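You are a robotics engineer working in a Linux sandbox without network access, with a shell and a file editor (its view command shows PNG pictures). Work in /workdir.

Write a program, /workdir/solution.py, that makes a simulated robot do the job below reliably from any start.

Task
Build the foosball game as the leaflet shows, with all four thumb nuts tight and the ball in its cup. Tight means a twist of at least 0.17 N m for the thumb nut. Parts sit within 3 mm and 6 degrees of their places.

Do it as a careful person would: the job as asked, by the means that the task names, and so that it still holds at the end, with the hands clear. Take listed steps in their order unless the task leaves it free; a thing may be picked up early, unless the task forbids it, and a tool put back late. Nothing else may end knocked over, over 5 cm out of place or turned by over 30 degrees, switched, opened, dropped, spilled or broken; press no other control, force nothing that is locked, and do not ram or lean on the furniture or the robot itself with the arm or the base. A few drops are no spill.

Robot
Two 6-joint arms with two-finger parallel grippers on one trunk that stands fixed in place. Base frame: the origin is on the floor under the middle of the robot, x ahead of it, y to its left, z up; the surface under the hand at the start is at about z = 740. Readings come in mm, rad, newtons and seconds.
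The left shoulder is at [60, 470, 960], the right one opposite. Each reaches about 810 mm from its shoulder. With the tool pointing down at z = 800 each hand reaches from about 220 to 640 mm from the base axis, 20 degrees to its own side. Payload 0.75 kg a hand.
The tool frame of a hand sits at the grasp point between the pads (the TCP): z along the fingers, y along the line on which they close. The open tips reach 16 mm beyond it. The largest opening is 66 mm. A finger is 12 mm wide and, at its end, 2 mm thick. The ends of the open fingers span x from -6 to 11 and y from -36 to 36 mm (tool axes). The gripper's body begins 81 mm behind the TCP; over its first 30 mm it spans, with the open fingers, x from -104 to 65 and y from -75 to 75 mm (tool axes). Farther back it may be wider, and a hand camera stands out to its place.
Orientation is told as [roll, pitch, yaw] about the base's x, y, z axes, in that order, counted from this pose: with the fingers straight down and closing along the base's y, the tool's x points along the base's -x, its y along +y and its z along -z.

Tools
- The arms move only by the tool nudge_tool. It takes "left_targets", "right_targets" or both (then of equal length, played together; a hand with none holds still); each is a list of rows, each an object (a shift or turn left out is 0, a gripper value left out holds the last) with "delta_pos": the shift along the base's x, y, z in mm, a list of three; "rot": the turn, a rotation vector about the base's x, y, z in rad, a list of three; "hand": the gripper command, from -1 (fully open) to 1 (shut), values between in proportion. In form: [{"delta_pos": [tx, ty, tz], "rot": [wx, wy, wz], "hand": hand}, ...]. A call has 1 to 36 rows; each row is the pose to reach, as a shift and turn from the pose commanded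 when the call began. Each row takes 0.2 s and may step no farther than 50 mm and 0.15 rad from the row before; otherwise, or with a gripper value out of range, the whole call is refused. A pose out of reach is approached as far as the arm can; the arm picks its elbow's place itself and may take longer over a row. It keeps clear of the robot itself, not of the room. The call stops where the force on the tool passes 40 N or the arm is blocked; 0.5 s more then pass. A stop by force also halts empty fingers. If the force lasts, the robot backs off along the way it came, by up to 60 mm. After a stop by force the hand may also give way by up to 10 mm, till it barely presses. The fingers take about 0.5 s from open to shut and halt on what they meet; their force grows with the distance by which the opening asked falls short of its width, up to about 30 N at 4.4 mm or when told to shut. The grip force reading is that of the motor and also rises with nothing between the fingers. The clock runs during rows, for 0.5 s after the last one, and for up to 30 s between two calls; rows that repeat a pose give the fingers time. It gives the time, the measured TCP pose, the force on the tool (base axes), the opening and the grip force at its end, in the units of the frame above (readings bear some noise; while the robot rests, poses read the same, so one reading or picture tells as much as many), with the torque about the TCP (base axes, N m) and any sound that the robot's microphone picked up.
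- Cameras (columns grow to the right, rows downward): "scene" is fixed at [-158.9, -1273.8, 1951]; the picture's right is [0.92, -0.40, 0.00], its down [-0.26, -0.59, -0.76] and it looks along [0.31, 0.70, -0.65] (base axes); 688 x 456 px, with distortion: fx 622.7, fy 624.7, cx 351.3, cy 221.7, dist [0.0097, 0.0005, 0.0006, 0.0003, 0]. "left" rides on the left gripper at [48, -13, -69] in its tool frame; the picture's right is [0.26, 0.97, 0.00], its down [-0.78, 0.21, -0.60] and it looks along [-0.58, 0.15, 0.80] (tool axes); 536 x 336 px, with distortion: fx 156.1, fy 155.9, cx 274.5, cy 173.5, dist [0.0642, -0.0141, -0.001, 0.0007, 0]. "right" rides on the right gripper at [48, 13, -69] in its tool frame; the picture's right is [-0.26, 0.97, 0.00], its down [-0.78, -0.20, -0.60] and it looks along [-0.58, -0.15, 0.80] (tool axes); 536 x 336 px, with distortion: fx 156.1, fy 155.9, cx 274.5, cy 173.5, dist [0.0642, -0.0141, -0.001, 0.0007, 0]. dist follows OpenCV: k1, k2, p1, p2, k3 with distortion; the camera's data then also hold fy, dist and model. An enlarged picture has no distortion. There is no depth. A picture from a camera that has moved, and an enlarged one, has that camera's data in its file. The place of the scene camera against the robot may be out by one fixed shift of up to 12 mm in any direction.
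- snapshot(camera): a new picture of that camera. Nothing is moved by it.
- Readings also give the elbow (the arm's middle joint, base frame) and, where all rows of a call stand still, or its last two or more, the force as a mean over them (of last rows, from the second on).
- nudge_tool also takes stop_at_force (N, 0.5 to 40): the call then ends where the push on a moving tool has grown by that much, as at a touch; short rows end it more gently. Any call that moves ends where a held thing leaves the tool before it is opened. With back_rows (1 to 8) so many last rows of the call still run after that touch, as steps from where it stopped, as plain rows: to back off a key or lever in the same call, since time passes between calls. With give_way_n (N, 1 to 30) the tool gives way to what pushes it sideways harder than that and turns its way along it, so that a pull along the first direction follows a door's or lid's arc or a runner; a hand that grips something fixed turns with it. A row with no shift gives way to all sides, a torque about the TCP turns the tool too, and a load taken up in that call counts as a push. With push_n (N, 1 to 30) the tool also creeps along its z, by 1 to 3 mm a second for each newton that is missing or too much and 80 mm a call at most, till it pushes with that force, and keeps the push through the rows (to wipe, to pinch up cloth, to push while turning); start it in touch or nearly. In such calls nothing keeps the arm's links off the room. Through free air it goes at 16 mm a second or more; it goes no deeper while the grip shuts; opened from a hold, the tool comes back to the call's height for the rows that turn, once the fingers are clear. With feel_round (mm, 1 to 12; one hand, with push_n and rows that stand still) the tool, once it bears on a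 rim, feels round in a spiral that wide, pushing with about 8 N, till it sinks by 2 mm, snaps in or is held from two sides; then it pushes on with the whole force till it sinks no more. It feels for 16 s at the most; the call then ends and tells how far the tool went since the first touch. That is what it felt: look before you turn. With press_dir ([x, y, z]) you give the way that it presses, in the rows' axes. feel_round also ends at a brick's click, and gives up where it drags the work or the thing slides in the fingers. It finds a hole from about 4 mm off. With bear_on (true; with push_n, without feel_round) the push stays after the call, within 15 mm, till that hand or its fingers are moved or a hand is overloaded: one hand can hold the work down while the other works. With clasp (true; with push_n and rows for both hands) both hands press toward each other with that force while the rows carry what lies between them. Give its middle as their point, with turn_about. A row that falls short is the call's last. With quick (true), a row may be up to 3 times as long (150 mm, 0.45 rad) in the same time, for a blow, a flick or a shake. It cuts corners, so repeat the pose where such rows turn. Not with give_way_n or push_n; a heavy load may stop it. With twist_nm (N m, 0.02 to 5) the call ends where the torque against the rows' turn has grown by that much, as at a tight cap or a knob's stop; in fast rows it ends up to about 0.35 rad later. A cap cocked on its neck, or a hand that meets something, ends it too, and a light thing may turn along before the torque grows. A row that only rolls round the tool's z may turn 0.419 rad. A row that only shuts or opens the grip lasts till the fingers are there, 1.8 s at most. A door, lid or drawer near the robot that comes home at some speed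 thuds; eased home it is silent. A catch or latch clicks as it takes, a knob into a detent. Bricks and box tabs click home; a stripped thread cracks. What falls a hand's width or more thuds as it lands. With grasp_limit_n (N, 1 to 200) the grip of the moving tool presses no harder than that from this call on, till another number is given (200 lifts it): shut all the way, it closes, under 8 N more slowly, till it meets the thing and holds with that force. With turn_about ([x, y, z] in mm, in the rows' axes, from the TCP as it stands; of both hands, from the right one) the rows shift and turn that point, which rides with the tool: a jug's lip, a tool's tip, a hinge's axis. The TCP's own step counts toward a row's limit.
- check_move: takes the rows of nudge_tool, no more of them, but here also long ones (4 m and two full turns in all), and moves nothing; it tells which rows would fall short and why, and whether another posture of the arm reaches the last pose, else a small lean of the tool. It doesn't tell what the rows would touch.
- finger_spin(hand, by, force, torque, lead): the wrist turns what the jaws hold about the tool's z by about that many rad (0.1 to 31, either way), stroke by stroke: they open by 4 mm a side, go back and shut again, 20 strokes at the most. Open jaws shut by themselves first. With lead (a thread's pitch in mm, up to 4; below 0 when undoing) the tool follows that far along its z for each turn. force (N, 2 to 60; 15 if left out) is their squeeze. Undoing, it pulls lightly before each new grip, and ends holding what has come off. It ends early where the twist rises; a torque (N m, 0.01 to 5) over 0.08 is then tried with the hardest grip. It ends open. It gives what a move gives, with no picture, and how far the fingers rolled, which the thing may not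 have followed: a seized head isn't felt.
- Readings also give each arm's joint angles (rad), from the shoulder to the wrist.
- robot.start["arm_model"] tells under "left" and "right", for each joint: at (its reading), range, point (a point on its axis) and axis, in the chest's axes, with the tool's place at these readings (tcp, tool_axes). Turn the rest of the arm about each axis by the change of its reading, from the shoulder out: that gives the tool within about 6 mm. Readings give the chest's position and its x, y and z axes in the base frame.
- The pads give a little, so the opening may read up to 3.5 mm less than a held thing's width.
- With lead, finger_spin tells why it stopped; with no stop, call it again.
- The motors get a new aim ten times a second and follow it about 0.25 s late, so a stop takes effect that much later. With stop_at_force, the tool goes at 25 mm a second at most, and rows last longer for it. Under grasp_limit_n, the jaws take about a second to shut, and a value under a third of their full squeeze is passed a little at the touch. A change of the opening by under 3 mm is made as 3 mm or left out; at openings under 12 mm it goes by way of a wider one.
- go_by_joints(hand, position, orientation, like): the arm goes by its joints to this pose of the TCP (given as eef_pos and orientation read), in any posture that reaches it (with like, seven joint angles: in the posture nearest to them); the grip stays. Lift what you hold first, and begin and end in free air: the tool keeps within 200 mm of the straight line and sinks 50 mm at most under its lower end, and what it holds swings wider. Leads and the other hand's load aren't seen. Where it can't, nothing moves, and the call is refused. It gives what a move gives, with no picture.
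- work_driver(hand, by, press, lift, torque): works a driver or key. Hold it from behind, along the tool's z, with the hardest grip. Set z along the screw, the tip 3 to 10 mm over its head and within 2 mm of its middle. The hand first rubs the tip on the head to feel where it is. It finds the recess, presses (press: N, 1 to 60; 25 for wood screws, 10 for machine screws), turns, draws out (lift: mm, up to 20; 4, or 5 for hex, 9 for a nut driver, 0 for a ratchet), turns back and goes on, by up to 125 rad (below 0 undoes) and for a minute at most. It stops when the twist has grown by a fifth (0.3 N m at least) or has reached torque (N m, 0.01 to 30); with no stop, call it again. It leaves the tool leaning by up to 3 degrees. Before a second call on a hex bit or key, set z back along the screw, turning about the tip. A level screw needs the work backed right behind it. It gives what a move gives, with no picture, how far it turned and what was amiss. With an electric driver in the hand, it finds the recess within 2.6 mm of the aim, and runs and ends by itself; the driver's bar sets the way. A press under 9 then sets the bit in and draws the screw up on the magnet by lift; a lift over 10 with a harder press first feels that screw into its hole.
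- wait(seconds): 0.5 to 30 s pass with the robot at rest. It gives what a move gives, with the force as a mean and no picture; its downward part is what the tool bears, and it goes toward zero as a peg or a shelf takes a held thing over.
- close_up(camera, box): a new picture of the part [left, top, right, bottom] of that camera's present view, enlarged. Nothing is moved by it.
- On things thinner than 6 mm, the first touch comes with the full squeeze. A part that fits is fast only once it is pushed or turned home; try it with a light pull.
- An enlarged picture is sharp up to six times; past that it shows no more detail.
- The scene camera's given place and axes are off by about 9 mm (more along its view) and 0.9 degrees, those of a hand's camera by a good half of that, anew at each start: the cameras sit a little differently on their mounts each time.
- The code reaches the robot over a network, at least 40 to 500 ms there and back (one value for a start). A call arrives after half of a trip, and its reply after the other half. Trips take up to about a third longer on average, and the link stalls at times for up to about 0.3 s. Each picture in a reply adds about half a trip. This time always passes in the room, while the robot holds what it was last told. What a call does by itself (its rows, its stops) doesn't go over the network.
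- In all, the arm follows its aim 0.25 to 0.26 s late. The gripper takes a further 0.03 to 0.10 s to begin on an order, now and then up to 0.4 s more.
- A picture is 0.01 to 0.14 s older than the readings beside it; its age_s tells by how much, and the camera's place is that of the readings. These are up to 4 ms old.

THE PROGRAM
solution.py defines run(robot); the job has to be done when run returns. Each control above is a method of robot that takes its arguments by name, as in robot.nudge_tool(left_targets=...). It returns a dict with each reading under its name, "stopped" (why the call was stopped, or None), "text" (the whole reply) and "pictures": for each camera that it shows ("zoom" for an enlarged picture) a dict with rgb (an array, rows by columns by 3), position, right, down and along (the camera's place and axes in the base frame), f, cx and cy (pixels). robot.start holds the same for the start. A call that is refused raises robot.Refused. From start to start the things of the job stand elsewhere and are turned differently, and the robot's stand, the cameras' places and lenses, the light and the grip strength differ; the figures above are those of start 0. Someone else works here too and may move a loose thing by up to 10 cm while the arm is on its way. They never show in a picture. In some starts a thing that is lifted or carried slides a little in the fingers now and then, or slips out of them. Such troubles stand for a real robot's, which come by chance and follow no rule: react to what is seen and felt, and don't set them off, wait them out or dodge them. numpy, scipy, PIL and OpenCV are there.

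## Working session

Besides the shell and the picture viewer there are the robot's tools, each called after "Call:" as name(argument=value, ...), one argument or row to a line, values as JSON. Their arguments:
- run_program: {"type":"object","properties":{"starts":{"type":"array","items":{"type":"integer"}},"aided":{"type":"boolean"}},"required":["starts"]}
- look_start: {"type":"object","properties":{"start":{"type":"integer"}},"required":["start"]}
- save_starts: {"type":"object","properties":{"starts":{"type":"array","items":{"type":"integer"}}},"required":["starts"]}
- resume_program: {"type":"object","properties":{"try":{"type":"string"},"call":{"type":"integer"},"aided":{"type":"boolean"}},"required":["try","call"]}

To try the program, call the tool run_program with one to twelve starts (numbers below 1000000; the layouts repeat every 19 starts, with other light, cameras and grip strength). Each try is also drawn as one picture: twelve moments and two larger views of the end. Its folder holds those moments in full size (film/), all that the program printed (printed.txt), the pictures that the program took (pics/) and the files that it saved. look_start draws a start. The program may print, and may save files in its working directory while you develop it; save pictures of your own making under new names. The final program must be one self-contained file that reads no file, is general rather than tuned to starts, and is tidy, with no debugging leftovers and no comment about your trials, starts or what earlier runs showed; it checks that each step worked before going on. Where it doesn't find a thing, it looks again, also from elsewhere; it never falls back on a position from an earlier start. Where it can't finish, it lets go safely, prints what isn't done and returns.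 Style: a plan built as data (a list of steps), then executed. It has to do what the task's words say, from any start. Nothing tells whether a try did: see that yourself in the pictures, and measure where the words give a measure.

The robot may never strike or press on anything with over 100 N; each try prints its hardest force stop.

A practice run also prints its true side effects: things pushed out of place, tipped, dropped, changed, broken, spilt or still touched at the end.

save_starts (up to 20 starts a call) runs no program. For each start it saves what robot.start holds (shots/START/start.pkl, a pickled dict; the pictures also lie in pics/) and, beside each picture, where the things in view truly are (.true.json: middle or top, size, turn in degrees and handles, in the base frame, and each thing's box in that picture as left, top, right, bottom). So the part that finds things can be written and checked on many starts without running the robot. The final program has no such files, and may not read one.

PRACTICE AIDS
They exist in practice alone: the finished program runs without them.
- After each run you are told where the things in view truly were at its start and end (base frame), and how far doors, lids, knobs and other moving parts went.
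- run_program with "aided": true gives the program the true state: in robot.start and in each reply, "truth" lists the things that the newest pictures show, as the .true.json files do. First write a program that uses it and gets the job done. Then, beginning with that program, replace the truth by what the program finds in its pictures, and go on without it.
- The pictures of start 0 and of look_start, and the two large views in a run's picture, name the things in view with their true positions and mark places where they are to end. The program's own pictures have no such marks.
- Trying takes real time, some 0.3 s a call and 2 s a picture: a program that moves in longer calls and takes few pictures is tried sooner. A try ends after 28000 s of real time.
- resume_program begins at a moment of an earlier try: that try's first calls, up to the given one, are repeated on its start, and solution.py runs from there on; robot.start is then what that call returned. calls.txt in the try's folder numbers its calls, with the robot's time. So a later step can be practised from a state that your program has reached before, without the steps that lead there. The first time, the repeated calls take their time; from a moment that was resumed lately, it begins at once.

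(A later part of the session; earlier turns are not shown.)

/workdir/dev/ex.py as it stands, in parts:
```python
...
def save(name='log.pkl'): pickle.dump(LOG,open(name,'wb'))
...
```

```bash
cd /workdir; ls runs/060_start85 runs/060_start85/film; ls runs/060_start85/pics | wc -l; cat runs/060_start85/printed.txt | head -14; head -5 runs/060_start85/calls.txt | cut -c1-200
```

```text
runs/060_start85:
calls.txt
film
film.png
pics
printed.txt
solution.py

runs/060_start85/film:
00_0s.png
01_44s.png
02_83s.png
03_155s.png
04_229s.png
05_346s.png
06_487s.png
07_681s.png
08_956s.png
09_1155s.png
10_1356s.png
11_1570s.png
458
goal at the blue end: the fingers did not get the pin
goal at the blue end: the fingers did not get the pin
goal at the blue end: the fingers did not get the pin
goal at the blue end: the cabinet is not where it was
goal at the blue end: the fingers did not get the pin
goal at the blue end: the cabinet is not where it was
goal at the blue end: the fingers did not get the pin
goal at the blue end: the fingers did not get the pin
goal at the blue end: the cabinet is not where it was
goal at the blue end: the fingers did not get the pin
goal at the blue end: the goal is not where it was
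goal at the blue end: the cabinet is not where it was
not done: goal at the red end
not done: goal at the blue end
1 3.0 s nudge_tool
2 7.7 s nudge_tool
3 8.1 s close_up
4 14.9 s nudge_tool
5 16.2 s nudge_tool
```

View /workdir/runs/060_start85/film.png

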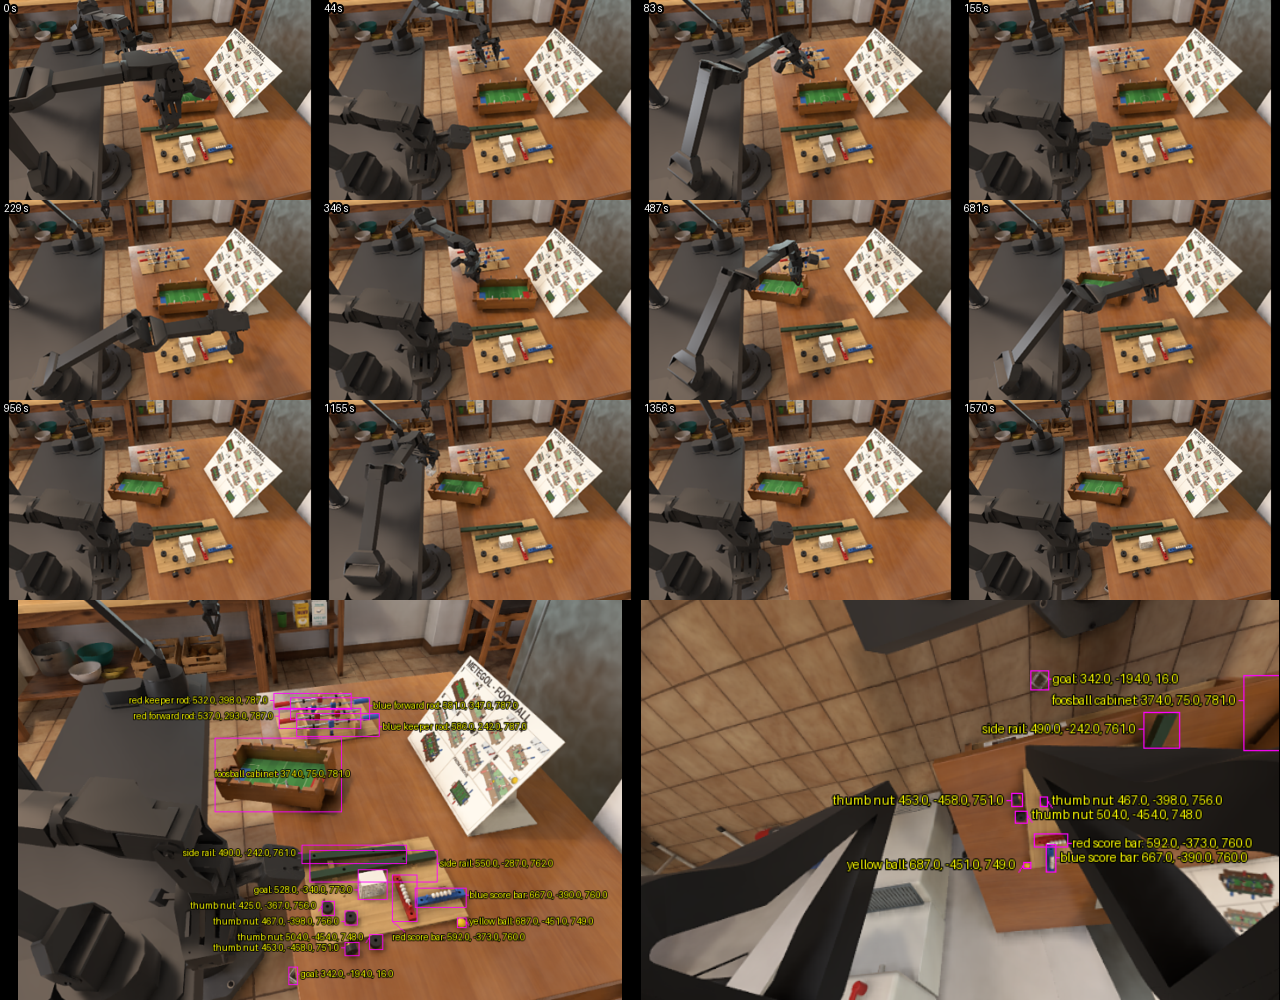

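View /workdir/runs/060_start87/film.png

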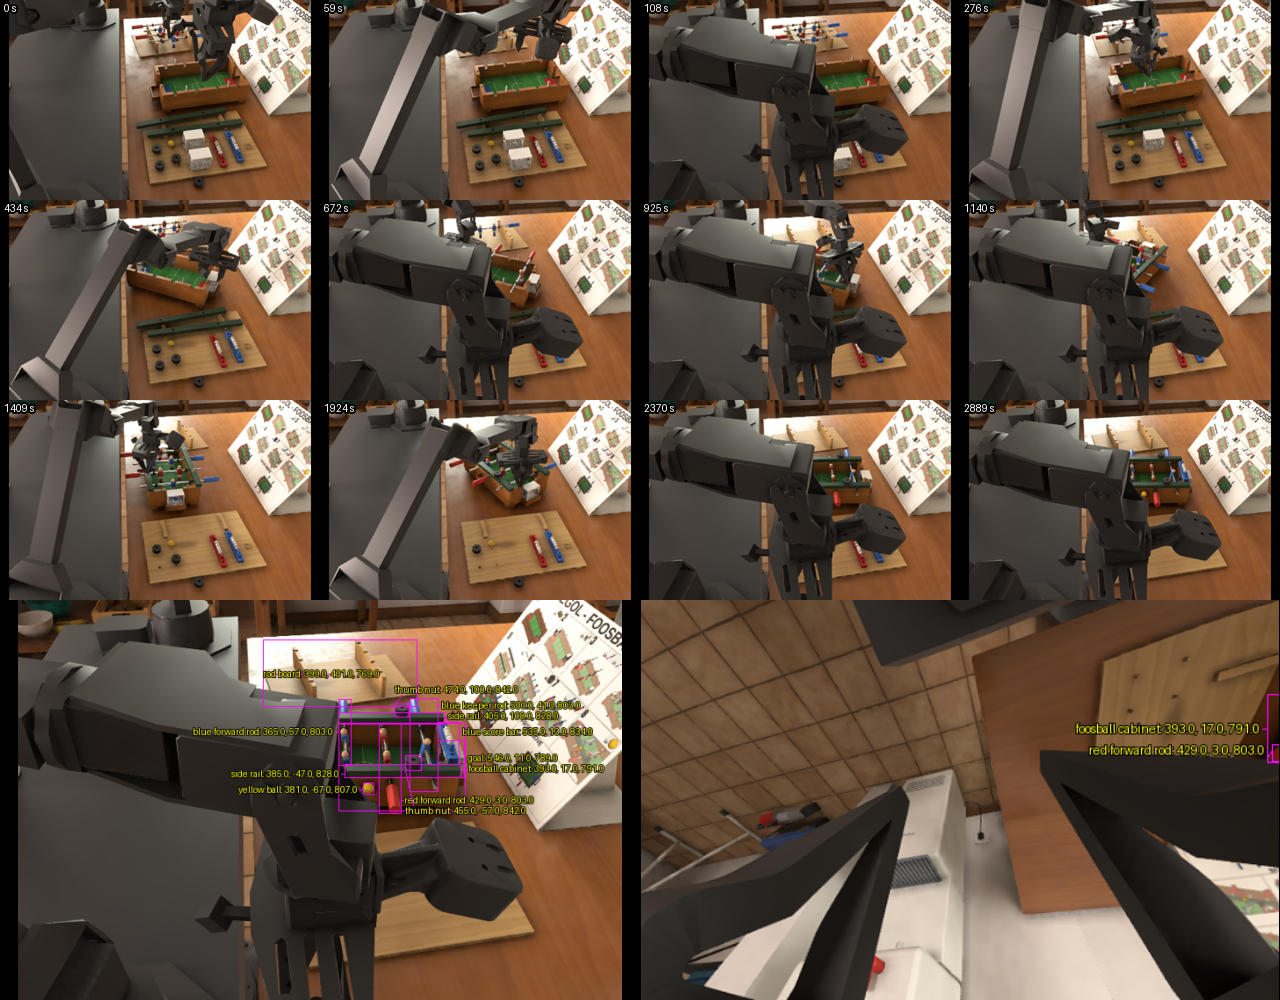

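```bash
cd /workdir; ls runs/060_start87/pics | tail -12; tail -5 runs/060_start87/printed.txt; ls runs/060_start85; head -30 runs/060_start85/printed.txt; cat src/m_scout.py
```

```text
959_zoom.json
959_zoom.png
960_zoom.json
960_zoom.png
969_zoom.json
969_zoom.png
970_zoom.json
970_zoom.png
993_zoom.json
993_zoom.png
994_zoom.json
994_zoom.png
blue forward rod: the left arm was stopped: stopped in row 4 (left hand): the held thing left the tool; the commanded pose is now the measured one
calls.txt
film
film.png
pics
printed.txt
solution.py
goal at the blue end: the fingers did not get the pin
goal at the blue end: the fingers did not get the pin
goal at the blue end: the fingers did not get the pin
goal at the blue end: the cabinet is not where it was
goal at the blue end: the fingers did not get the pin
goal at the blue end: the cabinet is not where it was
goal at the blue end: the fingers did not get the pin
goal at the blue end: the fingers did not get the pin
goal at the blue end: the cabinet is not where it was
goal at the blue end: the fingers did not get the pin
goal at the blue end: the goal is not where it was
goal at the blue end: the cabinet is not where it was
not done: goal at the red end
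not done: goal at the blue end
not done: red keeper rod
not done: red forward rod
not done: blue keeper rod
not done: blue forward rod
not done: rail on the cup's side
not done: rail on the plain side
not done: nut at the red end, cup's side
not done: nut at the blue end, cup's side
not done: nut at the red end, plain side
not done: nut at the blue end, plain side
not done: red score bar
not done: blue score bar
not done: ball in its cup


# ---------------------------------------------------------------- getting about and looking

PARKING = np.array([250.0, 520.0, 1020.0])
OVERVIEWS = ((500, 0), (500, 200), (500, -200), (620, 0), (380, 0))
TILES = (((-20, 0), (-20, 180), (-20, 330), (-20, 480)),
         ((-170, 130), (130, 130), (130, 360), (-170, 360), (-20, 630)))
NOOKS = ([((s * 75, t * 105, 8), (70, 12)) for s in SIDES for t in SIDES] + [((s * 175, 0, 8), (18, 85)) for s in SIDES]
         + [((s * 65, 0, PITCH_LEVEL + 8), (60, 60)) for s in SIDES])


def patch_at(point, half_x, half_y):
    return np.asarray(point, float) + block((-half_x, -half_y, 0), (half_x, half_y, 0))


def border(views, table, inward):
    """An edge of the table: the innermost long straight edge beyond all the large things that stand on it."""
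    along = np.cross(EZ, inward)
    feet = np.vstack([thing.corners() for thing in [table.cabinet] + table.fixtures + table.loose if thing.kind.large])
    gaps, slopes = grid(np.arange(14, 290, 3.0), np.arange(-0.14, 0.141, 0.014)).T
    normals, marks = inward - np.outer(slopes, along), np.arange((feet @ along).min(), (feet @ along).max(), 20)
    offsets = (normals @ feet.T).min(1) - gaps
    depths = offsets[:, None] + np.outer(slopes, marks)
    points, steps, counts = depths[..., None] * inward + np.outer(marks, along) + EZ * TABLE, np.zeros((len(gaps), 3)), 6.0
    for view in views:
        before, after = (view.project(points + inward * side)[0] for side in (-6, 6))
        seen = view.shows(before) & view.shows(after)
        steps = steps + (np.tanh((view.sample(after) - view.sample(before)) / 0.3) * seen[..., None]).sum(1)
        counts = counts + seen.sum(1)
    scores, middles = np.linalg.norm(steps, axis=1) / counts, depths.mean(1)
    inner = middles[scores >= max(0.6 * scores.max(), min(0.25, scores.max()))].max()
    best = np.argmax(scores * (np.abs(middles - inner) < 14))
    record("edge", None, normal=normals[best], offset=offsets[best], gap=gaps[best], score=scores[best], top=scores.max())
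    return np.r_[normals[best, :2], offsets[best]] if scores[best] > 0.2 else np.r_[inward[:2], (feet @ inward).min()]


def mesh_of(view, place, side):
    """How much fine pattern a view shows on the wide face of a goal at x = 16 * side."""
    face = grid([15.0 * side], np.arange(-18, 18, 0.4), np.arange(12, 34, 0.4))
    shown = view.sample(view.project(apply(place, face))[0].reshape(90, -1, 2))[..., 2]
    return float(np.median(np.abs(cv2.GaussianBlur(shown, (0, 0), 1.0) - cv2.GaussianBlur(shown, (0, 0), 4.0))))


class Scout:
    """Moves the arms through free air, and keeps the list of what is on the table true by looking.

    Glare can spoil a thing's edges; `leniency` is how much weaker a match than usual is accepted.
    """

    def __init__(self, robot):
        self.arms = [Arm(robot, side) for side in ("left", "right")]
        self.table, self.parked = Table(flat_pose(*OVERVIEWS[0], TABLE)), set()
        self.leniency = 0.0

    def park(self, arm):
        if arm not in self.parked:
            arm.follow(route(arm, pose(PARKING * (1, arm.sign, 1), DOWN), self.table.relief()))
            self.parked.add(arm)

    def go(self, arm, goal, load=None, opening=None):
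        """Brings a hand to a pose over all that stands about, once the other hand is out of the way."""
        self.park(self.arms[1 - self.arms.index(arm)])
        self.parked.discard(arm)
        bulk = () if load is None else [apply(load.hold, load.thing.kind.bulk)]
        arm.follow(route(arm, goal, self.table.relief(load and load.thing), *bulk), opening)

    def face(self, points, distance, arms=None, directions=None, blockers=()):
        """Turns a camera on these points, from above unless directions are given; tells whose it is, or None."""
        target, relief, offers = points.mean(0), self.table.relief(), []
        for arm in arms or self.arms:
            outward = unit((target - arm.link.shoulder) * (1, 1, 0))
            slants = [outward * math.sin(angle * DEG) - EZ * math.cos(angle * DEG) for angle in range(0, 60, 11)]
            cost, tool = viewpoint(arm, points, distance, slants if directions is None else directions, relief, blockers)
            offers.append((cost + 0.17 * (arm in self.parked), arm, tool))
        _, arm, tool = min(offers, key=lambda offer: offer[0])
        if tool is None:
            return None
        self.go(arm, tool, opening=OPEN)
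        return arm

    # The cabinet.

    def spot_cabinet(self):
        """Finds the cabinet without knowing where it is."""
        for x, y in [self.table.cabinet.pose[:2, 3], *OVERVIEWS]:
            area = patch_at((x, y, TABLE + 30), 220, 220)
            arm = self.face(area, 400)
            if arm:
                view = arm.look(area)
                quality, place = find(built(tuple(self.table.seated)), [Colours(view)], [], within(area.mean(0), 400), (0,))
                record("spot", view, [(CABINET, place)] * (place is not None), quality=quality)
                if quality > 0.42:
                    return self.table.move_cabinet(levelled(place, TABLE))
        raise Trouble("the cabinet is not to be seen")

    def sight_cabinet(self, arm, views, shift=3.0):
        """The cabinet's pose as this hand sees it; it may have moved by about `shift`."""
        table = self.table
        doubt = arm.doubt(table.cabinet.pose[:3, 3]) + spread((0, 0, shift / 2.5), (shift, shift, 0))
        found = fit(views, CABINET, table.cabinet.pose, doubt, table.bodies(table.cabinet))
        record("cabinet", views, [(CABINET, found.pose)], share=found.share, count=found.count)
        if found.share < 0.4 - 0.6 * self.leniency or found.count < 30:
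            raise Trouble("the cabinet is not where it was")
        table.move_cabinet(levelled(found.pose, TABLE))
        return found.pose

    def anchored(self, views, cabinet):
        """The views that show the cabinet at this pose, moved so that they show it where the table has it."""
        for view in views:
            view.pose = self.table.cabinet.pose @ inverse(cabinet) @ view.pose
        return views

    def locate_cabinet(self):
        """Looks at the cabinet from above, and for it if it has been moved; gives the views."""
        for shift in (8.0, 15.0):
            arm = self.face(self.table.cabinet.corners(), 290)
            try:
                if arm:
                    views = [arm.look(self.table.cabinet.corners(15))]
                    return self.anchored(views, self.sight_cabinet(arm, views, shift))
            except Trouble:
                pass
            self.spot_cabinet()
        raise Trouble("the cabinet is not to be seen")

    def calibrate(self):
        for _ in range(3):
            self.spot_cabinet()
            calibration = Calibration(self.arms, self.table.cabinet.pose)
            for arm in sorted(self.arms, key=lambda a: a in self.parked):
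                self.go(arm, calibration.stance(arm, *STANCES[0]))
                if not calibration.measure(arm):
                    break
            else:
                return self.table.move_cabinet(calibration.cabinet)
        raise Trouble("the cameras could not be calibrated")

    # The loose things.

    def scan(self, tiles):
        """Views of the table on both sides of the cabinet, and wide ones from near it."""
        views, wide = [], []
        for arm in sorted(self.arms, key=lambda a: a in self.parked):
            for x, y in tiles:
                area = patch_at(self.table.cabinet.pose[:3, 3] + (x, arm.sign * y, 5), 260, 140)
                if self.face(area, 430, [arm]):
                    views.append(arm.look(area))
                    record("tile", views[-1])
                    if y < 200:
                        wide.append(arm.look())
        return views, wide

    def scan_nooks(self):
        """Views of the places in and round the cabinet that its walls hide from most sides."""
        cabinet, views = self.table.cabinet, []
        slants = [turn(EZ * heading * DEG) @ (lean, 0, -1) for lean in (0.25, 0.7) for heading in range(0, 360, 45)]
        for middle, (x, y) in sorted(NOOKS, key=lambda nook: apply(cabinet.pose, nook[0])[1]):
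            area = apply(cabinet.pose, middle + grid((-x, 0, x), (-y, 0, y), [0]))
            slants.sort(key=lambda slant: slant @ (area.mean(0) - cabinet.middle))
            arm = self.face(area, 260, directions=slants[:12], blockers=self.table.bodies())
            if arm:
                views.append(arm.look(patch_at(area.mean(0), 120, 120)))
                record("nook", views[-1])
        return views, []

    def survey(self, kinds):
        """Finds a loose thing of each of these kinds, and all that stands about.

        The large things come first: they tell where the table ends, and so where small ones can be.
        """
        table, views, wide, centre = self.table, [], [], self.table.cabinet.pose[:3, 3]
        table.loose = []
        for tiles in (*TILES, None):
            more, wider = self.scan(tiles) if tiles else self.scan_nooks()
            views, wide = views + more, wide + wider
            if not table.fixtures:
                quality, place = find(LEAFLET, [Colours(view) for view in wide], [table.cabinet.body], within(centre + EX * 300, 330))
                record("found", None, kind=LEAFLET.name, quality=quality, pose=place)
                table.fixtures = [Thing(LEAFLET, place)] if quality > 0.35 else []
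            colours = [Colours(view, table.masks()) for view in views]
            for c, thing in itertools.product(colours, table.assembly + table.loose):
                c.claim(*thing.body)
            for large in (True, False):
                if large and not table.seated:
                    table.borders = NO_BORDERS
                missing = Counter(kinds) - Counter(thing.kind for thing in table.loose)
                table.loose += find_all([kind for kind in missing.elements() if kind.large == large], colours, table.bodies(),
                                        lambda kind: table.odds(kind, centre, 700), 0 if tiles else len(more))
                self.find_boards(colours)
                if not table.seated:
                    table.borders = [border(wide, table, EX), border(views, table, EY), border(views, table, -EY)]
                    table.loose = [thing for thing in table.loose if table.bears(thing.middle)]
            if len(table.loose) == len(kinds):
                break

    def find_boards(self, colours):
        """Finds the rack under the rods and the tray under the other parts.

        Glare on the table can pass for a board, so the rails on their rests give further guesses for the tray.
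        """
        table = self.table
        rails = [levelled(place, TABLE) for thing in table.loose if thing.kind is RAIL for place in thing.pose @ RAIL.twins]
        for kind, hints in ((RACK, []), (TRAY, [rail @ pose(-EY * y) for rail in rails for y in RAIL_RESTS if rail[0, 0] > 0.7])):
            hints += [thing.pose for thing in table.fixtures if thing.kind is kind]
            table.fixtures = [thing for thing in table.fixtures if thing.kind is not kind]
            on_it = [t.middle for t in table.loose if (t.kind in RODS.values()) == (kind is RACK)]
            middle, known = np.median(on_it + [hint[:3, 3] for hint in hints] or [table.cabinet.middle], axis=0), table.bodies()
            nearest = sorted(colours, key=lambda c: norm(c.view.eye - middle) - 1e3 * in_sight([c], kind, pose(middle)))[:3]
            offers = [judge(kind, nearest, hint, spread((0.4, 0.4, 2), (8, 8, 2), hint), known) for hint in hints]
            quality, place = max(offers + [find(kind, colours, known, within(middle, 160))], key=lambda offer: offer[0])
            record("found", None, kind=kind.name, quality=quality, pose=place)
            table.fixtures += [Thing(kind, place)] if quality > 0.25 else []

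    def refit(self, views, thing, doubt, weakest=0.0):
        """Fits a thing anew; gives the share of its edges that show, or 0 if the views or the worst of them show too few."""
        kind, known = thing.kind, self.table.bodies(thing)
        first = fit(views, kind.shape, thing.pose, doubt + kind.sway(thing.pose), known)
        places = [first.pose @ guise for guise in kind.guises if first.share < 0.68]
        others = [fit(views, kind.shape, place, loose_doubt(kind, place, 12, 2.5, views[0].eye), known) for place in places]
        found = max([first] + others, key=lambda offer: offer.share + 0.09 * (offer is first))
        record(thing.kind.name, views, [(thing.kind.shape, found.pose)], share=found.share, count=found.count, weakest=found.weakest)
        if found.share < 0.44 - self.leniency or found.weakest < weakest - self.leniency or found.count < 12:
            return 0.0
        thing.pose = min(found.pose @ kind.twins, key=lambda twin: turns_from(twin, thing.pose))
        return found.share

    def recognise(self, views, thing, radius, sure):
        """Fits a loose thing anew and, unless that is `sure`, looks for it within a radius; tells whether it shows."""
        table, kind, known, eye = self.table, thing.kind, self.table.bodies(thing), views[0].eye
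        colours = [Colours(view, table.masks()) for view in views]
        for c, other in itertools.product(colours, table.assembly + table.loose):
            if other is not thing and other.kind.key == kind.key:
                c.claim(*other.body)
        quality, place = judge(kind, colours, thing.pose, loose_doubt(kind, thing.pose, 6, 5, eye), known)
        quality *= in_sight(colours, kind, place) > 0.7
        record("kept", views, [(kind.shape, place)], kind=kind, quality=quality)
        if quality < sure:
            anew = find(kind, colours, known, table.odds(kind, thing.middle, radius), ALL_LEVELS)
            quality, place = max((quality + 0.03, place), anew, key=lambda offer: offer[0])
            record("refound", views, [(kind.shape, place)], kind=kind, quality=quality)
        if quality < 0.57 - 0.6 * self.leniency:
            return False
        thing.pose = place
        if kind.guises:
            self.refit(views, thing, loose_doubt(kind, place, 1, 0.5, eye) + spread(0, EX * 12 * kind.shape.slender, place))
        thing.pose = shifted(thing.pose, (eye - thing.middle) * table.sunken(thing) / (eye[2] - thing.middle[2]))
        return True

    def inspect(self, thing):
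        """Takes two near looks at a loose thing and its neighbours, and looks for it if it has been moved."""
        table, kind = self.table, thing.kind
        for margin in (35, 150):
            area = thing.corners(margin) * (1, 1, 0) + EZ * thing.middle[2]
            arm = self.face(area, np.clip(110 + 0.7 * kind.shape.reach + 1.3 * margin, 170, 360), blockers=table.bodies(thing))
            if not arm:
                continue
            views = [arm.look(area)]
            self.go(arm, beside(arm, arm.tool, 45, table.relief()))
            views.append(arm.look(area))
            if self.recognise(views, thing, kind.shape.reach + margin, 0.8):
                for other in table.loose:
                    if other is not thing and all(view.shows(view.project(other.corners())[0], 0).all() for view in views):
                        self.recognise(views, other, other.kind.shape.reach + 10, 0.68)
                return self.orient_goal(thing) if kind is GOAL else None
        table.loose.remove(thing)
        table.phantoms.append(thing)
        raise Trouble(f"the {kind.name} is not where it was")

    def orient_goal(self, goal):
        """From above a goal looks the same both ways round: its wide faces tell which one has the net."""
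        meshes = {}
        for side in SIDES:
            face = apply(goal.pose, grid([16.0 * side], (-22, 22), (14, 46)))
            directions = [turn(EZ * aside * DEG) @ goal.pose[:3, :3] @ (-side * math.sin(angle * DEG), 0, -math.cos(angle * DEG))
                          for angle in (42, 32, 55) for aside in (0, -25, 25)]
            arm = self.face(face, 170, directions=directions, blockers=self.table.bodies(goal))
            if arm:
                view = arm.look(goal.corners(12))
                self.refit([view], goal, loose_doubt(GOAL, goal.pose, 2, 2.5, view.eye))
                meshes[side] = mesh_of(view, goal.pose, side)
                record("mesh", view, [goal.body], side=side, mesh=meshes[side])
        if meshes.get(-1, 0.01) > meshes.get(1, 0.01):
            goal.pose = goal.pose @ spins(2)[1]
```

```bash
cd /workdir; cat src/j_table.py; cat dev/harness.py; cat dev/stub.py
```

```text
# ---------------------------------------------------------------- what stands where

CELL, MAP_ORIGIN, MAP_SIZE = 2.0, np.array([60.0, -800.0]), np.array([480, 800])
STAND_FRONT, STAND_TOP = 175.0, 825.0
NO_BORDERS = ((1, 0, STAND_FRONT),)


@functools.lru_cache(maxsize=80)
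def stamp(shape, packed_pose):
    """The cells of the map under a body, and its heights there."""
    place = np.frombuffer(packed_pose).reshape(4, 4)
    corners = (apply(place, shape.corners)[:, :2] - MAP_ORIGIN) / CELL
    low = np.clip(corners.min(0).astype(int), 0, MAP_SIZE - 1)
    high = np.clip(corners.max(0).astype(int) + 2, low + 1, MAP_SIZE)
    heights = from_above(shape, place, grid(*map(np.arange, low, high)) * CELL + MAP_ORIGIN)[0]
    return tuple(map(slice, low, high)), heights.reshape(high - low).astype(np.float32)


def inset(borders, x, y):
    """How far points are within the table's borders, each of which is a normal and an offset."""
    return functools.reduce(np.minimum, (a * x + b * y - offset for a, b, offset in borders))


class Relief:
    """The height of the highest thing over each spot."""

    def __init__(self, bodies, borders=NO_BORDERS):
        heights = np.full(MAP_SIZE, TABLE, np.float32)
        xs, ys = (low + CELL * np.arange(size, dtype=np.float32) for low, size in zip(MAP_ORIGIN, MAP_SIZE))
        heights[inset(borders, xs[:, None], ys) < 0] = 0
        heights[xs < STAND_FRONT] = STAND_TOP
        for shape, place in bodies:
            cells, tops = stamp(shape, place.tobytes())
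            heights[cells] = np.maximum(heights[cells], tops)
        self.layers = {0: heights}

    def layer(self, margin):
        """The greatest height within a margin of each spot; with a margin below 0, the least."""
        if margin not in self.layers:
            disc = cv2.getStructuringElement(cv2.MORPH_ELLIPSE, (2 * int(abs(margin) / CELL) + 1,) * 2)
            self.layers[margin] = (cv2.dilate if margin > 0 else cv2.erode)(self.layers[0], disc)
        return self.layers[margin]

    def under(self, points, margin=0):
        x, y = np.moveaxis(np.clip((points[..., :2] - MAP_ORIGIN) / CELL + 0.5, 0, MAP_SIZE - 1).astype(int), -1, 0)
        return self.layer(margin)[x, y]

    def gap(self, points, margin=0):
        """How high the lowest of each set of points is over what lies under it."""
        return (points[..., 2] - self.under(points, margin)).min(-1)


class Table:
    """All that is known to be on the table, and its borders."""

    def __init__(self, cabinet):
        self.cabinet, self.borders = Thing(FRAME, cabinet), NO_BORDERS
        self.fixtures, self.loose, self.seated, self.phantoms = [], [], {}, []

    @property
    def assembly(self):
        return [self.cabinet, *self.seated.values()]

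    def bodies(self, *without):
        return [thing.body for thing in self.assembly + self.fixtures + self.loose if thing not in without]

    def masks(self):
        """The leaflet's pictures must not be taken for parts."""
        return [thing.body for thing in self.fixtures if thing.kind is LEAFLET]

    def relief(self, *without):
        return Relief(self.bodies(*without), self.borders)

    def bears(self, points):
        return inset(self.borders, points[..., 0], points[..., 1]) > 0

    def odds(self, kind, centre, radius):
        """The odds for a thing to rest at points within a radius; they are less where one was looked for in vain."""
        relief, overhang = self.relief(*self.loose), 100 * (kind.shape.reach > 30)

        def at(points):
            lowest, highest, level = relief.under(points, -12), relief.under(points, 16), points[..., 2]
            odds = 1.0 * within(centre, radius)(points) * self.bears(points) * (level > lowest - 18) * (level < highest + 30 + overhang)
            for thing in self.phantoms:
                odds = odds * np.where(within(thing.middle, 20 * (thing.kind is kind))(points), 0.8, 1)
            return odds

        return at

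    def sunken(self, thing):
        """How deep a thing seems to be in the table or the tray, where it cannot be."""
        corners = apply(thing.pose, thing.kind.shape.corners)
        lowest = corners[corners[:, 2] < corners[:, 2].min() + 1.5]
        ground = min(np.median(self.relief(*self.loose).under(lowest)), TABLE + BOARD)
        return max(0.0, ground - lowest[:, 2].min())

    def inside(self):
        """The loose things that lie in or on the cabinet."""
        local = inverse(self.cabinet.pose)
        return [t for t in self.loose if (np.abs(apply(local, t.middle) - (0, 0, 100)) < (147, 85, 75)).all()]

    def move_cabinet(self, place):
        change = place @ np.linalg.inv(self.cabinet.pose)
        for thing in self.assembly + self.inside():
            thing.pose = change @ thing.pose


# ---------------------------------------------------------------- the gripper's bulk

def finger_points():
    """Points on both shut fingers, tips first."""
    points = []
    for z in (16, 12, 7, 0, -8, -18, -30, -44, -60, -76):
        share = min((16 - z) / 60, 1)
        xs = np.linspace(-2.5 - 20 * share, 8 + 14 * share, 3 + int(3 * share))
        points += [(x, s * (0.1 + y), z) for x in xs for y in (4.7 * share, 1.7 + 23.3 * share) for s in SIDES]
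    return np.array(points)


FINGER_POINTS, TIP_POINTS = finger_points(), 12
BODY_POINTS = np.vstack([
    grid(np.linspace(-25, 25, 4), np.linspace(-75, 75, 10), [-75]), grid((38, 52, 66), (-36, -12, 12, 36), (-65, -92)),
    grid(np.linspace(-110, -50, 5), (-25, 0, 25), [-89]), grid([-110], (-25, 0, 25), (-112, -135)),
    grid((-40, 0, 40), (-40, 0, 40), (-135, -180, -230))])
GRAZE = 8.0
PAD, CAMERA = np.array([2.7, 0.0, 16.0]), np.array([48.0, 0.0, -69.0])


def carried(tools, points):
    """Points in the tool's frame (one set, or a set for each), at each of these tool poses."""
    return points @ np.swapaxes(tools[..., :3, :3], -1, -2) + tools[..., None, :3, 3]


def opened(openings):
    return FINGER_POINTS + np.sign(FINGER_POINTS * EY) * np.asarray(openings, float)[..., None, None] / 2


BULK = np.vstack([opened(OPEN)[::3], opened(OPEN)[:TIP_POINTS], BODY_POINTS])


def cramped(tools):
    """Whether the hand would be so near the robot's own stand that it isn't let go there."""
    near = tools[..., 0, 3] < STAND_FRONT + 260
    bulk = carried(tools[near], BULK)
    near[near] = ((bulk[..., 0] < STAND_FRONT + 14) & (bulk[..., 2] < STAND_TOP + 12)).any(-1)
    return near


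def snags(relief, tools, openings):
    """What it costs that the gripper comes near other things at these poses; inf where it would strike them."""
    fingers = carried(tools, opened(openings))
    cost = sum(price * (relief.gap(fingers, margin) < 0.3) for margin, price in ((0, GRAZE), (2, 1.8), (4, 0.6), (8, 0.25)))
    strikes = (relief.gap(fingers[:, :TIP_POINTS]) < 0.3) | (relief.gap(fingers) < -14)
    return np.where(strikes | (relief.gap(carried(tools, BODY_POINTS), 8) < 2), np.inf, cost)


def roomiest(arm, tools, relief):
    """The first of these poses that the open hand reaches well clear of everything; else the best of them."""
    tools = np.array([arm.within_reach(tool) for tool in tools])
    return tools[np.argmax(np.minimum(relief.gap(carried(tools, BULK), 8), 6) + np.minimum(arm.room(tools), 0) - 50 * cramped(tools))]


def beside(arm, tool, distance, relief):
    """A pose at one side of this one, from which a second look tells how far away things are."""
    sides = sorted(SIDES, key=lambda side: -min(arm.room(tool @ pose(EY * side * distance)), 20))
    return roomiest(arm, [shifted(tool @ pose(EY * side * distance), EZ * rise) for rise in (5, 25, 45) for side in sides], relief)


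def route(arm, goal, relief, load=np.zeros((0, 3))):
    """Readings along a way to a tool pose: straight up, across no higher than needed, to a halt, and straight down."""
    start, bulk = arm.tool, np.vstack([BULK, opened(0)[:TIP_POINTS], load])

    def column(tool, level, pull):
        heights = np.linspace(0, max(0.0, level - tool[2, 3]), int(max(0.0, level - tool[2, 3]) / 25) + 2)
        return [arm.within_reach(shifted(tool, EZ * h), pull * (h == heights[-1])) for h in heights[1:]]

    for pull, rise in itertools.product((0, 90), range(0, 260, 25)):
        level = min(start[2, 3], goal[2, 3]) + rise
        up, down = column(start, level, pull), column(goal, level, pull)
        across = arm.arc(up[-1], down[-1])
        tools = [up[-1]] + [arm.tool_at(read) for read in across]
        tools = np.array(tools + [between(a, b, 0.5) for a, b in zip(tools, tools[1:])])
        if relief.gap(carried(tools, bulk), 16).min() > 16 + 0.05 * np.abs(load).max(initial=0):
            rising, sinking = ([arm.reading_for(tool) for tool in part] for part in (up, down[-2::-1] + [goal]))
            before = (rising + across)[-2]
            braking = [before + (across[-1] - before) * share for share in (0.55, 0.85, 1, 1)]
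            return rising + across[:-1] + braking + sinking
    raise Trouble(f"there is no free way for the {arm.side} arm")


def viewpoint(arm, points, distance, directions, relief, bodies=()):
    """The cost of the best tool pose from which the camera sees these points along one of the directions, and the pose.

    Earlier directions are preferred. The fingers hide the lower part of the picture.
    """
    target, best = points.mean(0), (np.inf, None)
    for rank, direction in enumerate(unit(directions)):
        eye = target - distance * direction
        rays = unit(points - eye)
        hidden = (cast(bodies, eye, rays)[0] < np.linalg.norm(points - eye, axis=1) - 25).mean()
        cameras = pose(eye, swing(EZ, direction)) @ spins(24) @ pose(rotation=turn(-EX * 30 * DEG))
        tools = cameras @ inverse(arm.mount)
        x, y, z = np.moveaxis(rays @ cameras[:, :3, :3], -1, 0)
        missed = ((np.abs(x) > 1.6 * z) | (y < -1.07 * z) | (y > -0.2 * z)).mean(1)
        swung = np.abs(arm.link.angles(tools)[:, 5] - arm.read[5])
        costs = 0.1 * rank + 3 * missed + 3 * hidden + 0.02 * swung
        costs[(arm.room(tools) < 4) | (relief.gap(carried(tools, BULK), 16) < 20)] = np.inf
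        if costs.min() < best[0]:
            best = costs.min(), tools[costs.argmin()]
    return best
"""dev runner: loads src as a module, logs record() calls, saves checkpoints, resumes from them"""
import sys,types,pickle,os,time,glob,io,traceback
sys.path.insert(0,'/workdir/dev')
from load import load
F=types.ModuleType('foos'); sys.modules['foos']=F; load(F.__dict__)
import numpy as np, cv2
F.PARTS=[F.RAIL,*F.BARS.values(),*F.RODS.values(),F.GOAL,F.NUT,F.BALL]
np.set_printoptions(linewidth=250,suppress=True,precision=2)
def constants():
    C={}
    for k in F.PARTS+[F.FRAME,F.LEAFLET,F.TRAY,F.RACK,F.PIN]: C['K'+k.name]=k; C['S'+k.name]=k.shape
    for s in F.PLAN: C['P'+s.title]=s
    C['finger']=F.FINGER; C['shadow']=F.FINGER_SHADOW
    return C
class Stop(BaseException): pass
class Robot:
    def __init__(s,robot,n=0): s.r=robot; s.n=n; s.start=robot.start; s.Refused=robot.Refused; s.t=0; s.truth=None; s.last=None
    def __getattr__(s,name):
        def call(**k):
            s.n+=1; r=getattr(s.r,name)(**k); s.t=r.get('time_s',s.t)
            if r.get('truth'): s.truth=r['truth']
            if name=='nudge_tool':
                s.last=r
                L=[l for l in r['text'].split('\n') if not l.startswith(('left_','right_','chest','time_s','truth','left joints','right joints','stops so far','stopped in'))]
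                if r['stopped'] or r.get('sound'): log('reply',stopped=r['stopped'],sound=r.get('sound'))
                if L: log('text',said=' | '.join(L)[:260])
            return r
        return call
R=None; N=[0]; LOG=None; HOOK=None
def dump(obj,path):
    ids={id(v):k for k,v in constants().items()}
    class P(pickle.Pickler):
        def persistent_id(s,o): return 'robot' if isinstance(o,Robot) else ids.get(id(o))
    P(open(path,'wb')).dump(obj)
def undump(path,robot=None):
    C=constants(); C['robot']=robot
    class U(pickle.Unpickler):
        def persistent_load(s,k): return C[k]
    return U(open(path,'rb')).load()
def fmt(v):
    if isinstance(v,np.ndarray) and v.shape==(4,4): return '(%.1f,%.1f,%.1f|%.0f t%.0f)'%(*v[:3,3],np.degrees(np.arctan2(v[1,0],v[0,0])),np.degrees(np.arccos(min(1,abs(v[2,2])))))
    if isinstance(v,np.ndarray) and v.shape==(6,): return str(v/([F.DEG]*3+[1]*3))
    if isinstance(v,(float,np.floating)): return '%.3f'%v if abs(v)<0.1 else '%.2f'%v
    if isinstance(v,(complex,np.complexfloating)): return '(%.0f,%.0f)'%(v.real,v.imag)
    if isinstance(v,F.Kind): return v.name
    return str(v)
def log(tag,**info):
    LOG.write('c%d t%.0f %s %s\n'%(R.n,R.t,tag,' '.join('%s=%s'%(k,fmt(v)) for k,v in info.items()))); LOG.flush()
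AIDED=[False]
def judge(b,final=False):
    """true offsets of the seated parts"""
    if not AIDED[0]: return
    T=R.snapshot(camera='scene').get('truth'); T=T['things'] if isinstance(T,dict) else T
    cab=[t for t in T if 'cabinet' in t['name']]
    if not cab: return
    c=F.flat_pose(*cab[0]['centre'][:2],740,cab[0]['yaw']*F.DEG)@F.pose((0,13.4,0)); out=[]
    for step in b.table.seated:
        want=F.apply(step.seat,step.kind.shape.middle); name={'rail':'side rail','ball':'yellow ball'}.get(step.kind.name,step.kind.name)
        ts=[(F.apply(F.inverse(c),t['centre'])-want,t) for t in T if t['name']==name]
        if not ts: continue
        d,t=min(ts,key=lambda x:np.linalg.norm(x[0]))
        if np.abs(d).max()>2.2 or t.get('tilt',0)>2: out.append('%s %s t%s'%(step.title,np.rint(d).astype(int).tolist(),t.get('tilt')))
    log('TRUTH',off='; '.join(out))
    if final: print('off:','; '.join(out))
def record(tag,views,bodies=(),**info):
    if tag=='tow': return
    if tag=='checkpoint':
        b=info['builder']; judge(b); dump(b,'ck%d.pkl'%R.n); log('CHECKPOINT',done=len(b.done),cpu=int(time.process_time()))
        if HOOK: HOOK(tag,b)
        return
    if views is not None:
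        views=views if isinstance(views,list) else [views]
        for v in views:
            if not hasattr(v,'file'):
                v.file='v%d.jpg'%N[0]; cv2.imwrite('rec/'+v.file,v.rgb[...,::-1],[1,96]); N[0]+=1
        rid=len(os.listdir('rec/i'))
        dump(dict(tag=tag,info=info,bodies=list(bodies),views=[dict(file=v.file,f=v.f,centre=v.centre,pose=v.pose,fingers=v.fingers,tint=v.tint) for v in views]),'rec/i/%d.pkl'%rid)
        info=dict(info,**({'at':bodies[0][1]} if len(bodies) and bodies[0][1] is not None else {})); tag='#%d %s'%(rid,tag)
    log(tag,**info)
    if HOOK: HOOK(tag,info)
F.record=record
def main(robot,resume=None,hook=None,body=None):
    """resume=(run folder, call)"""
    global R,LOG,HOOK
    os.makedirs('rec/i',exist_ok=True); LOG=open('log.txt','w'); HOOK=hook; R=Robot(robot,resume[1] if resume else 0)
    AIDED[0]='truth' in robot.start; b=None
    try:
        if resume:
            b=undump('/workdir/runs/%s/ck%d.pkl'%resume,R); b.prepare=lambda: b.__dict__.pop('prepare')
            b.table.__dict__.setdefault('phantoms',[])
        else: b=F.Builder(R)
        if body: body(b)
        else:
            b.build(); print('left:',[s.title for s in b.waiting])
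    except Stop: print('stopped')
    except Exception: print(traceback.format_exc()[-900:])
    if b is not None: judge(b,True); print('done',len(b.done))
    print('calls',R.n,'t',int(R.t),'cpu',int(time.process_time()))
import sys; sys.path.insert(0,'/workdir/dev')
import harness as H, builtins
H.F.print=lambda t: builtins.print(t.replace('; the commanded pose is now the measured one','').replace('stopped in row','row')[:110])
def hook(tag,x):
    if tag=='trouble':
        hook.n=getattr(hook,'n',0)+1
        if hook.n>=12: raise H.Stop()
def run(robot): H.main(robot,hook=hook)
```

```bash
cd /workdir; ls runs/060_start87/pics | sort -n | tail -16; tail -40 runs/060_start87/calls.txt | cut -c1-140; cat runs/060_start87/printed.txt
```

```text
1879_zoom.json
1879_zoom.png
1881_zoom.json
1881_zoom.png
1883_zoom.json
1883_zoom.png
1885_zoom.json
1885_zoom.png
1887_zoom.json
1887_zoom.png
1892_zoom.json
1892_zoom.png
1893_zoom.json
1893_zoom.png
1895_zoom.json
1895_zoom.png
1789 2839.0 s nudge_tool
1790 2839.2 s close_up
1791 2839.6 s close_up
1792 2844.8 s nudge_tool
1793 2845.1 s close_up
1794 2847.2 s nudge_tool
1795 2847.4 s close_up
1796 2847.7 s close_up
1797 2849.5 s nudge_tool
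1798 2850.6 s nudge_tool
1799 2852.8 s nudge_tool
1800 2854.3 s nudge_tool
1801 2855.5 s nudge_tool
1802 2855.8 s close_up
1803 2857.0 s nudge_tool
1804 2857.2 s close_up
1805 2858.3 s nudge_tool
1806 2858.7 s close_up
1807 2859.9 s nudge_tool
1808 2860.1 s close_up
1809 2861.3 s nudge_tool
1810 2861.5 s close_up
1811 2862.7 s nudge_tool
1812 2862.9 s close_up
1813 2864.1 s nudge_tool
1814 2864.3 s close_up
1815 2865.4 s nudge_tool
1816 2865.7 s close_up
1817 2866.8 s nudge_tool
1818 2868.0 s nudge_tool
1819 2869.6 s nudge_tool
1820 2874.1 s nudge_tool
1821 2874.3 s close_up
1822 2874.7 s close_up
1823 2879.3 s nudge_tool
1824 2879.6 s close_up
1825 2881.1 s nudge_tool
1826 2882.0 s nudge_tool
1827 2883.6 s nudge_tool
1828 2888.9 s nudge_tool
blue forward rod: the left arm was stopped: stopped in row 4 (left hand): the held thing left the tool; the commanded pose is now the measured one
```

```bash
cd /workdir; grep -n "" runs/060_start85/calls.txt | sed -n '1,260p' | cut -c1-90 | awk '{print}' | grep -v close_up | head -5; grep -c "" runs/060_start85/calls.txt; grep -n snapshot runs/060_start85/calls.txt | head -20 | cut -c1-120; ls runs/060_start85/pics | sort -n | grep png | head -70 | tr '\n' ' '
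```

```text
1:1 3.0 s nudge_tool
2:2 7.7 s nudge_tool
4:4 14.9 s nudge_tool
5:5 16.2 s nudge_tool
7:7 19.7 s nudge_tool
582
43:43 88.4 s snapshot
46:46 92.2 s snapshot
54:54 111.6 s snapshot
57:57 115.2 s snapshot
64:64 156.2 s snapshot
67:67 164.2 s snapshot
77:77 191.6 s snapshot
80:80 195.6 s snapshot
237:237 537.5 s snapshot
240:240 541.3 s snapshot
248:248 560.8 s snapshot
251:251 564.6 s snapshot
258:258 612.2 s snapshot
261:261 616.8 s snapshot
271:271 640.2 s snapshot
274:274 644.6 s snapshot
354:354 885.1 s snapshot
357:357 888.7 s snapshot
365:365 905.4 s snapshot
368:368 909.1 s snapshot
000_left.png 000_right.png 000_scene.png 004_zoom.png 008_zoom.png 010_zoom.png 013_zoom.png 016_zoom.png 018_zoom.png 021_zoom.png 023_zoom.png 025_zoom.png 033_zoom.png 035_zoom.png 038_zoom.png 041_zoom.png 043_zoom.png 046_zoom.png 048_zoom.png 050_zoom.png 054_zoom.png 056_right.png 058_zoom.png 059_right.png 062_zoom.png 065_zoom.png 069_zoom.png 070_left.png 072_zoom.png 073_left.png 076_zoom.png 078_zoom.png 081_zoom.png 082_left.png 084_zoom.png 086_left.png 088_zoom.png 091_zoom.png 093_zoom.png 097_zoom.png 098_right.png 100_zoom.png 101_right.png 104_zoom.png 106_zoom.png 109_zoom.png 112_zoom.png 114_zoom.png 116_zoom.png 119_zoom.png 121_zoom.png 125_zoom.png 127_zoom.png 131_zoom.png 132_zoom.png 143_zoom.png 150_zoom.png 151_zoom.png 163_zoom.png 168_zoom.png 174_zoom.png 179_zoom.png 185_zoom.png 186_zoom.png 196_zoom.png 202_zoom.png 207_zoom.png 210_zoom.png 215_zoom.png 219_zoom.png 
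```

```bash
cd /workdir; python3 - <<'E'
from PIL import Image
import glob
fs=['runs/060_start87/pics/%d_zoom.png'%i for i in (1879,1881,1883,1885,1887,1892,1893,1895)]
W=Image.new('RGB',(1600,700))
for i,f in enumerate(fs):
    im=Image.open(f); im.thumbnail((400,350)); W.paste(im,((i%4)*400,(i//4)*350))
W.save('/tmp/m.png')
fs=['runs/060_start85/pics/%s.png'%i for i in ('056_right','059_right','070_left','073_left','082_left','086_left','098_right','101_right')]
W=Image.new('RGB',(1608,1008))
for i,f in enumerate(fs):
    im=Image.open(f); W.paste(im,((i%3)*536,(i//3)*336))
im=Image.open('runs/060_start85/pics/000_scene.png'); im.thumbnail((536,336)); W.paste(im,(2*536,2*336))
W.save('/tmp/m2.png')
E
```

```text
(no output)
```

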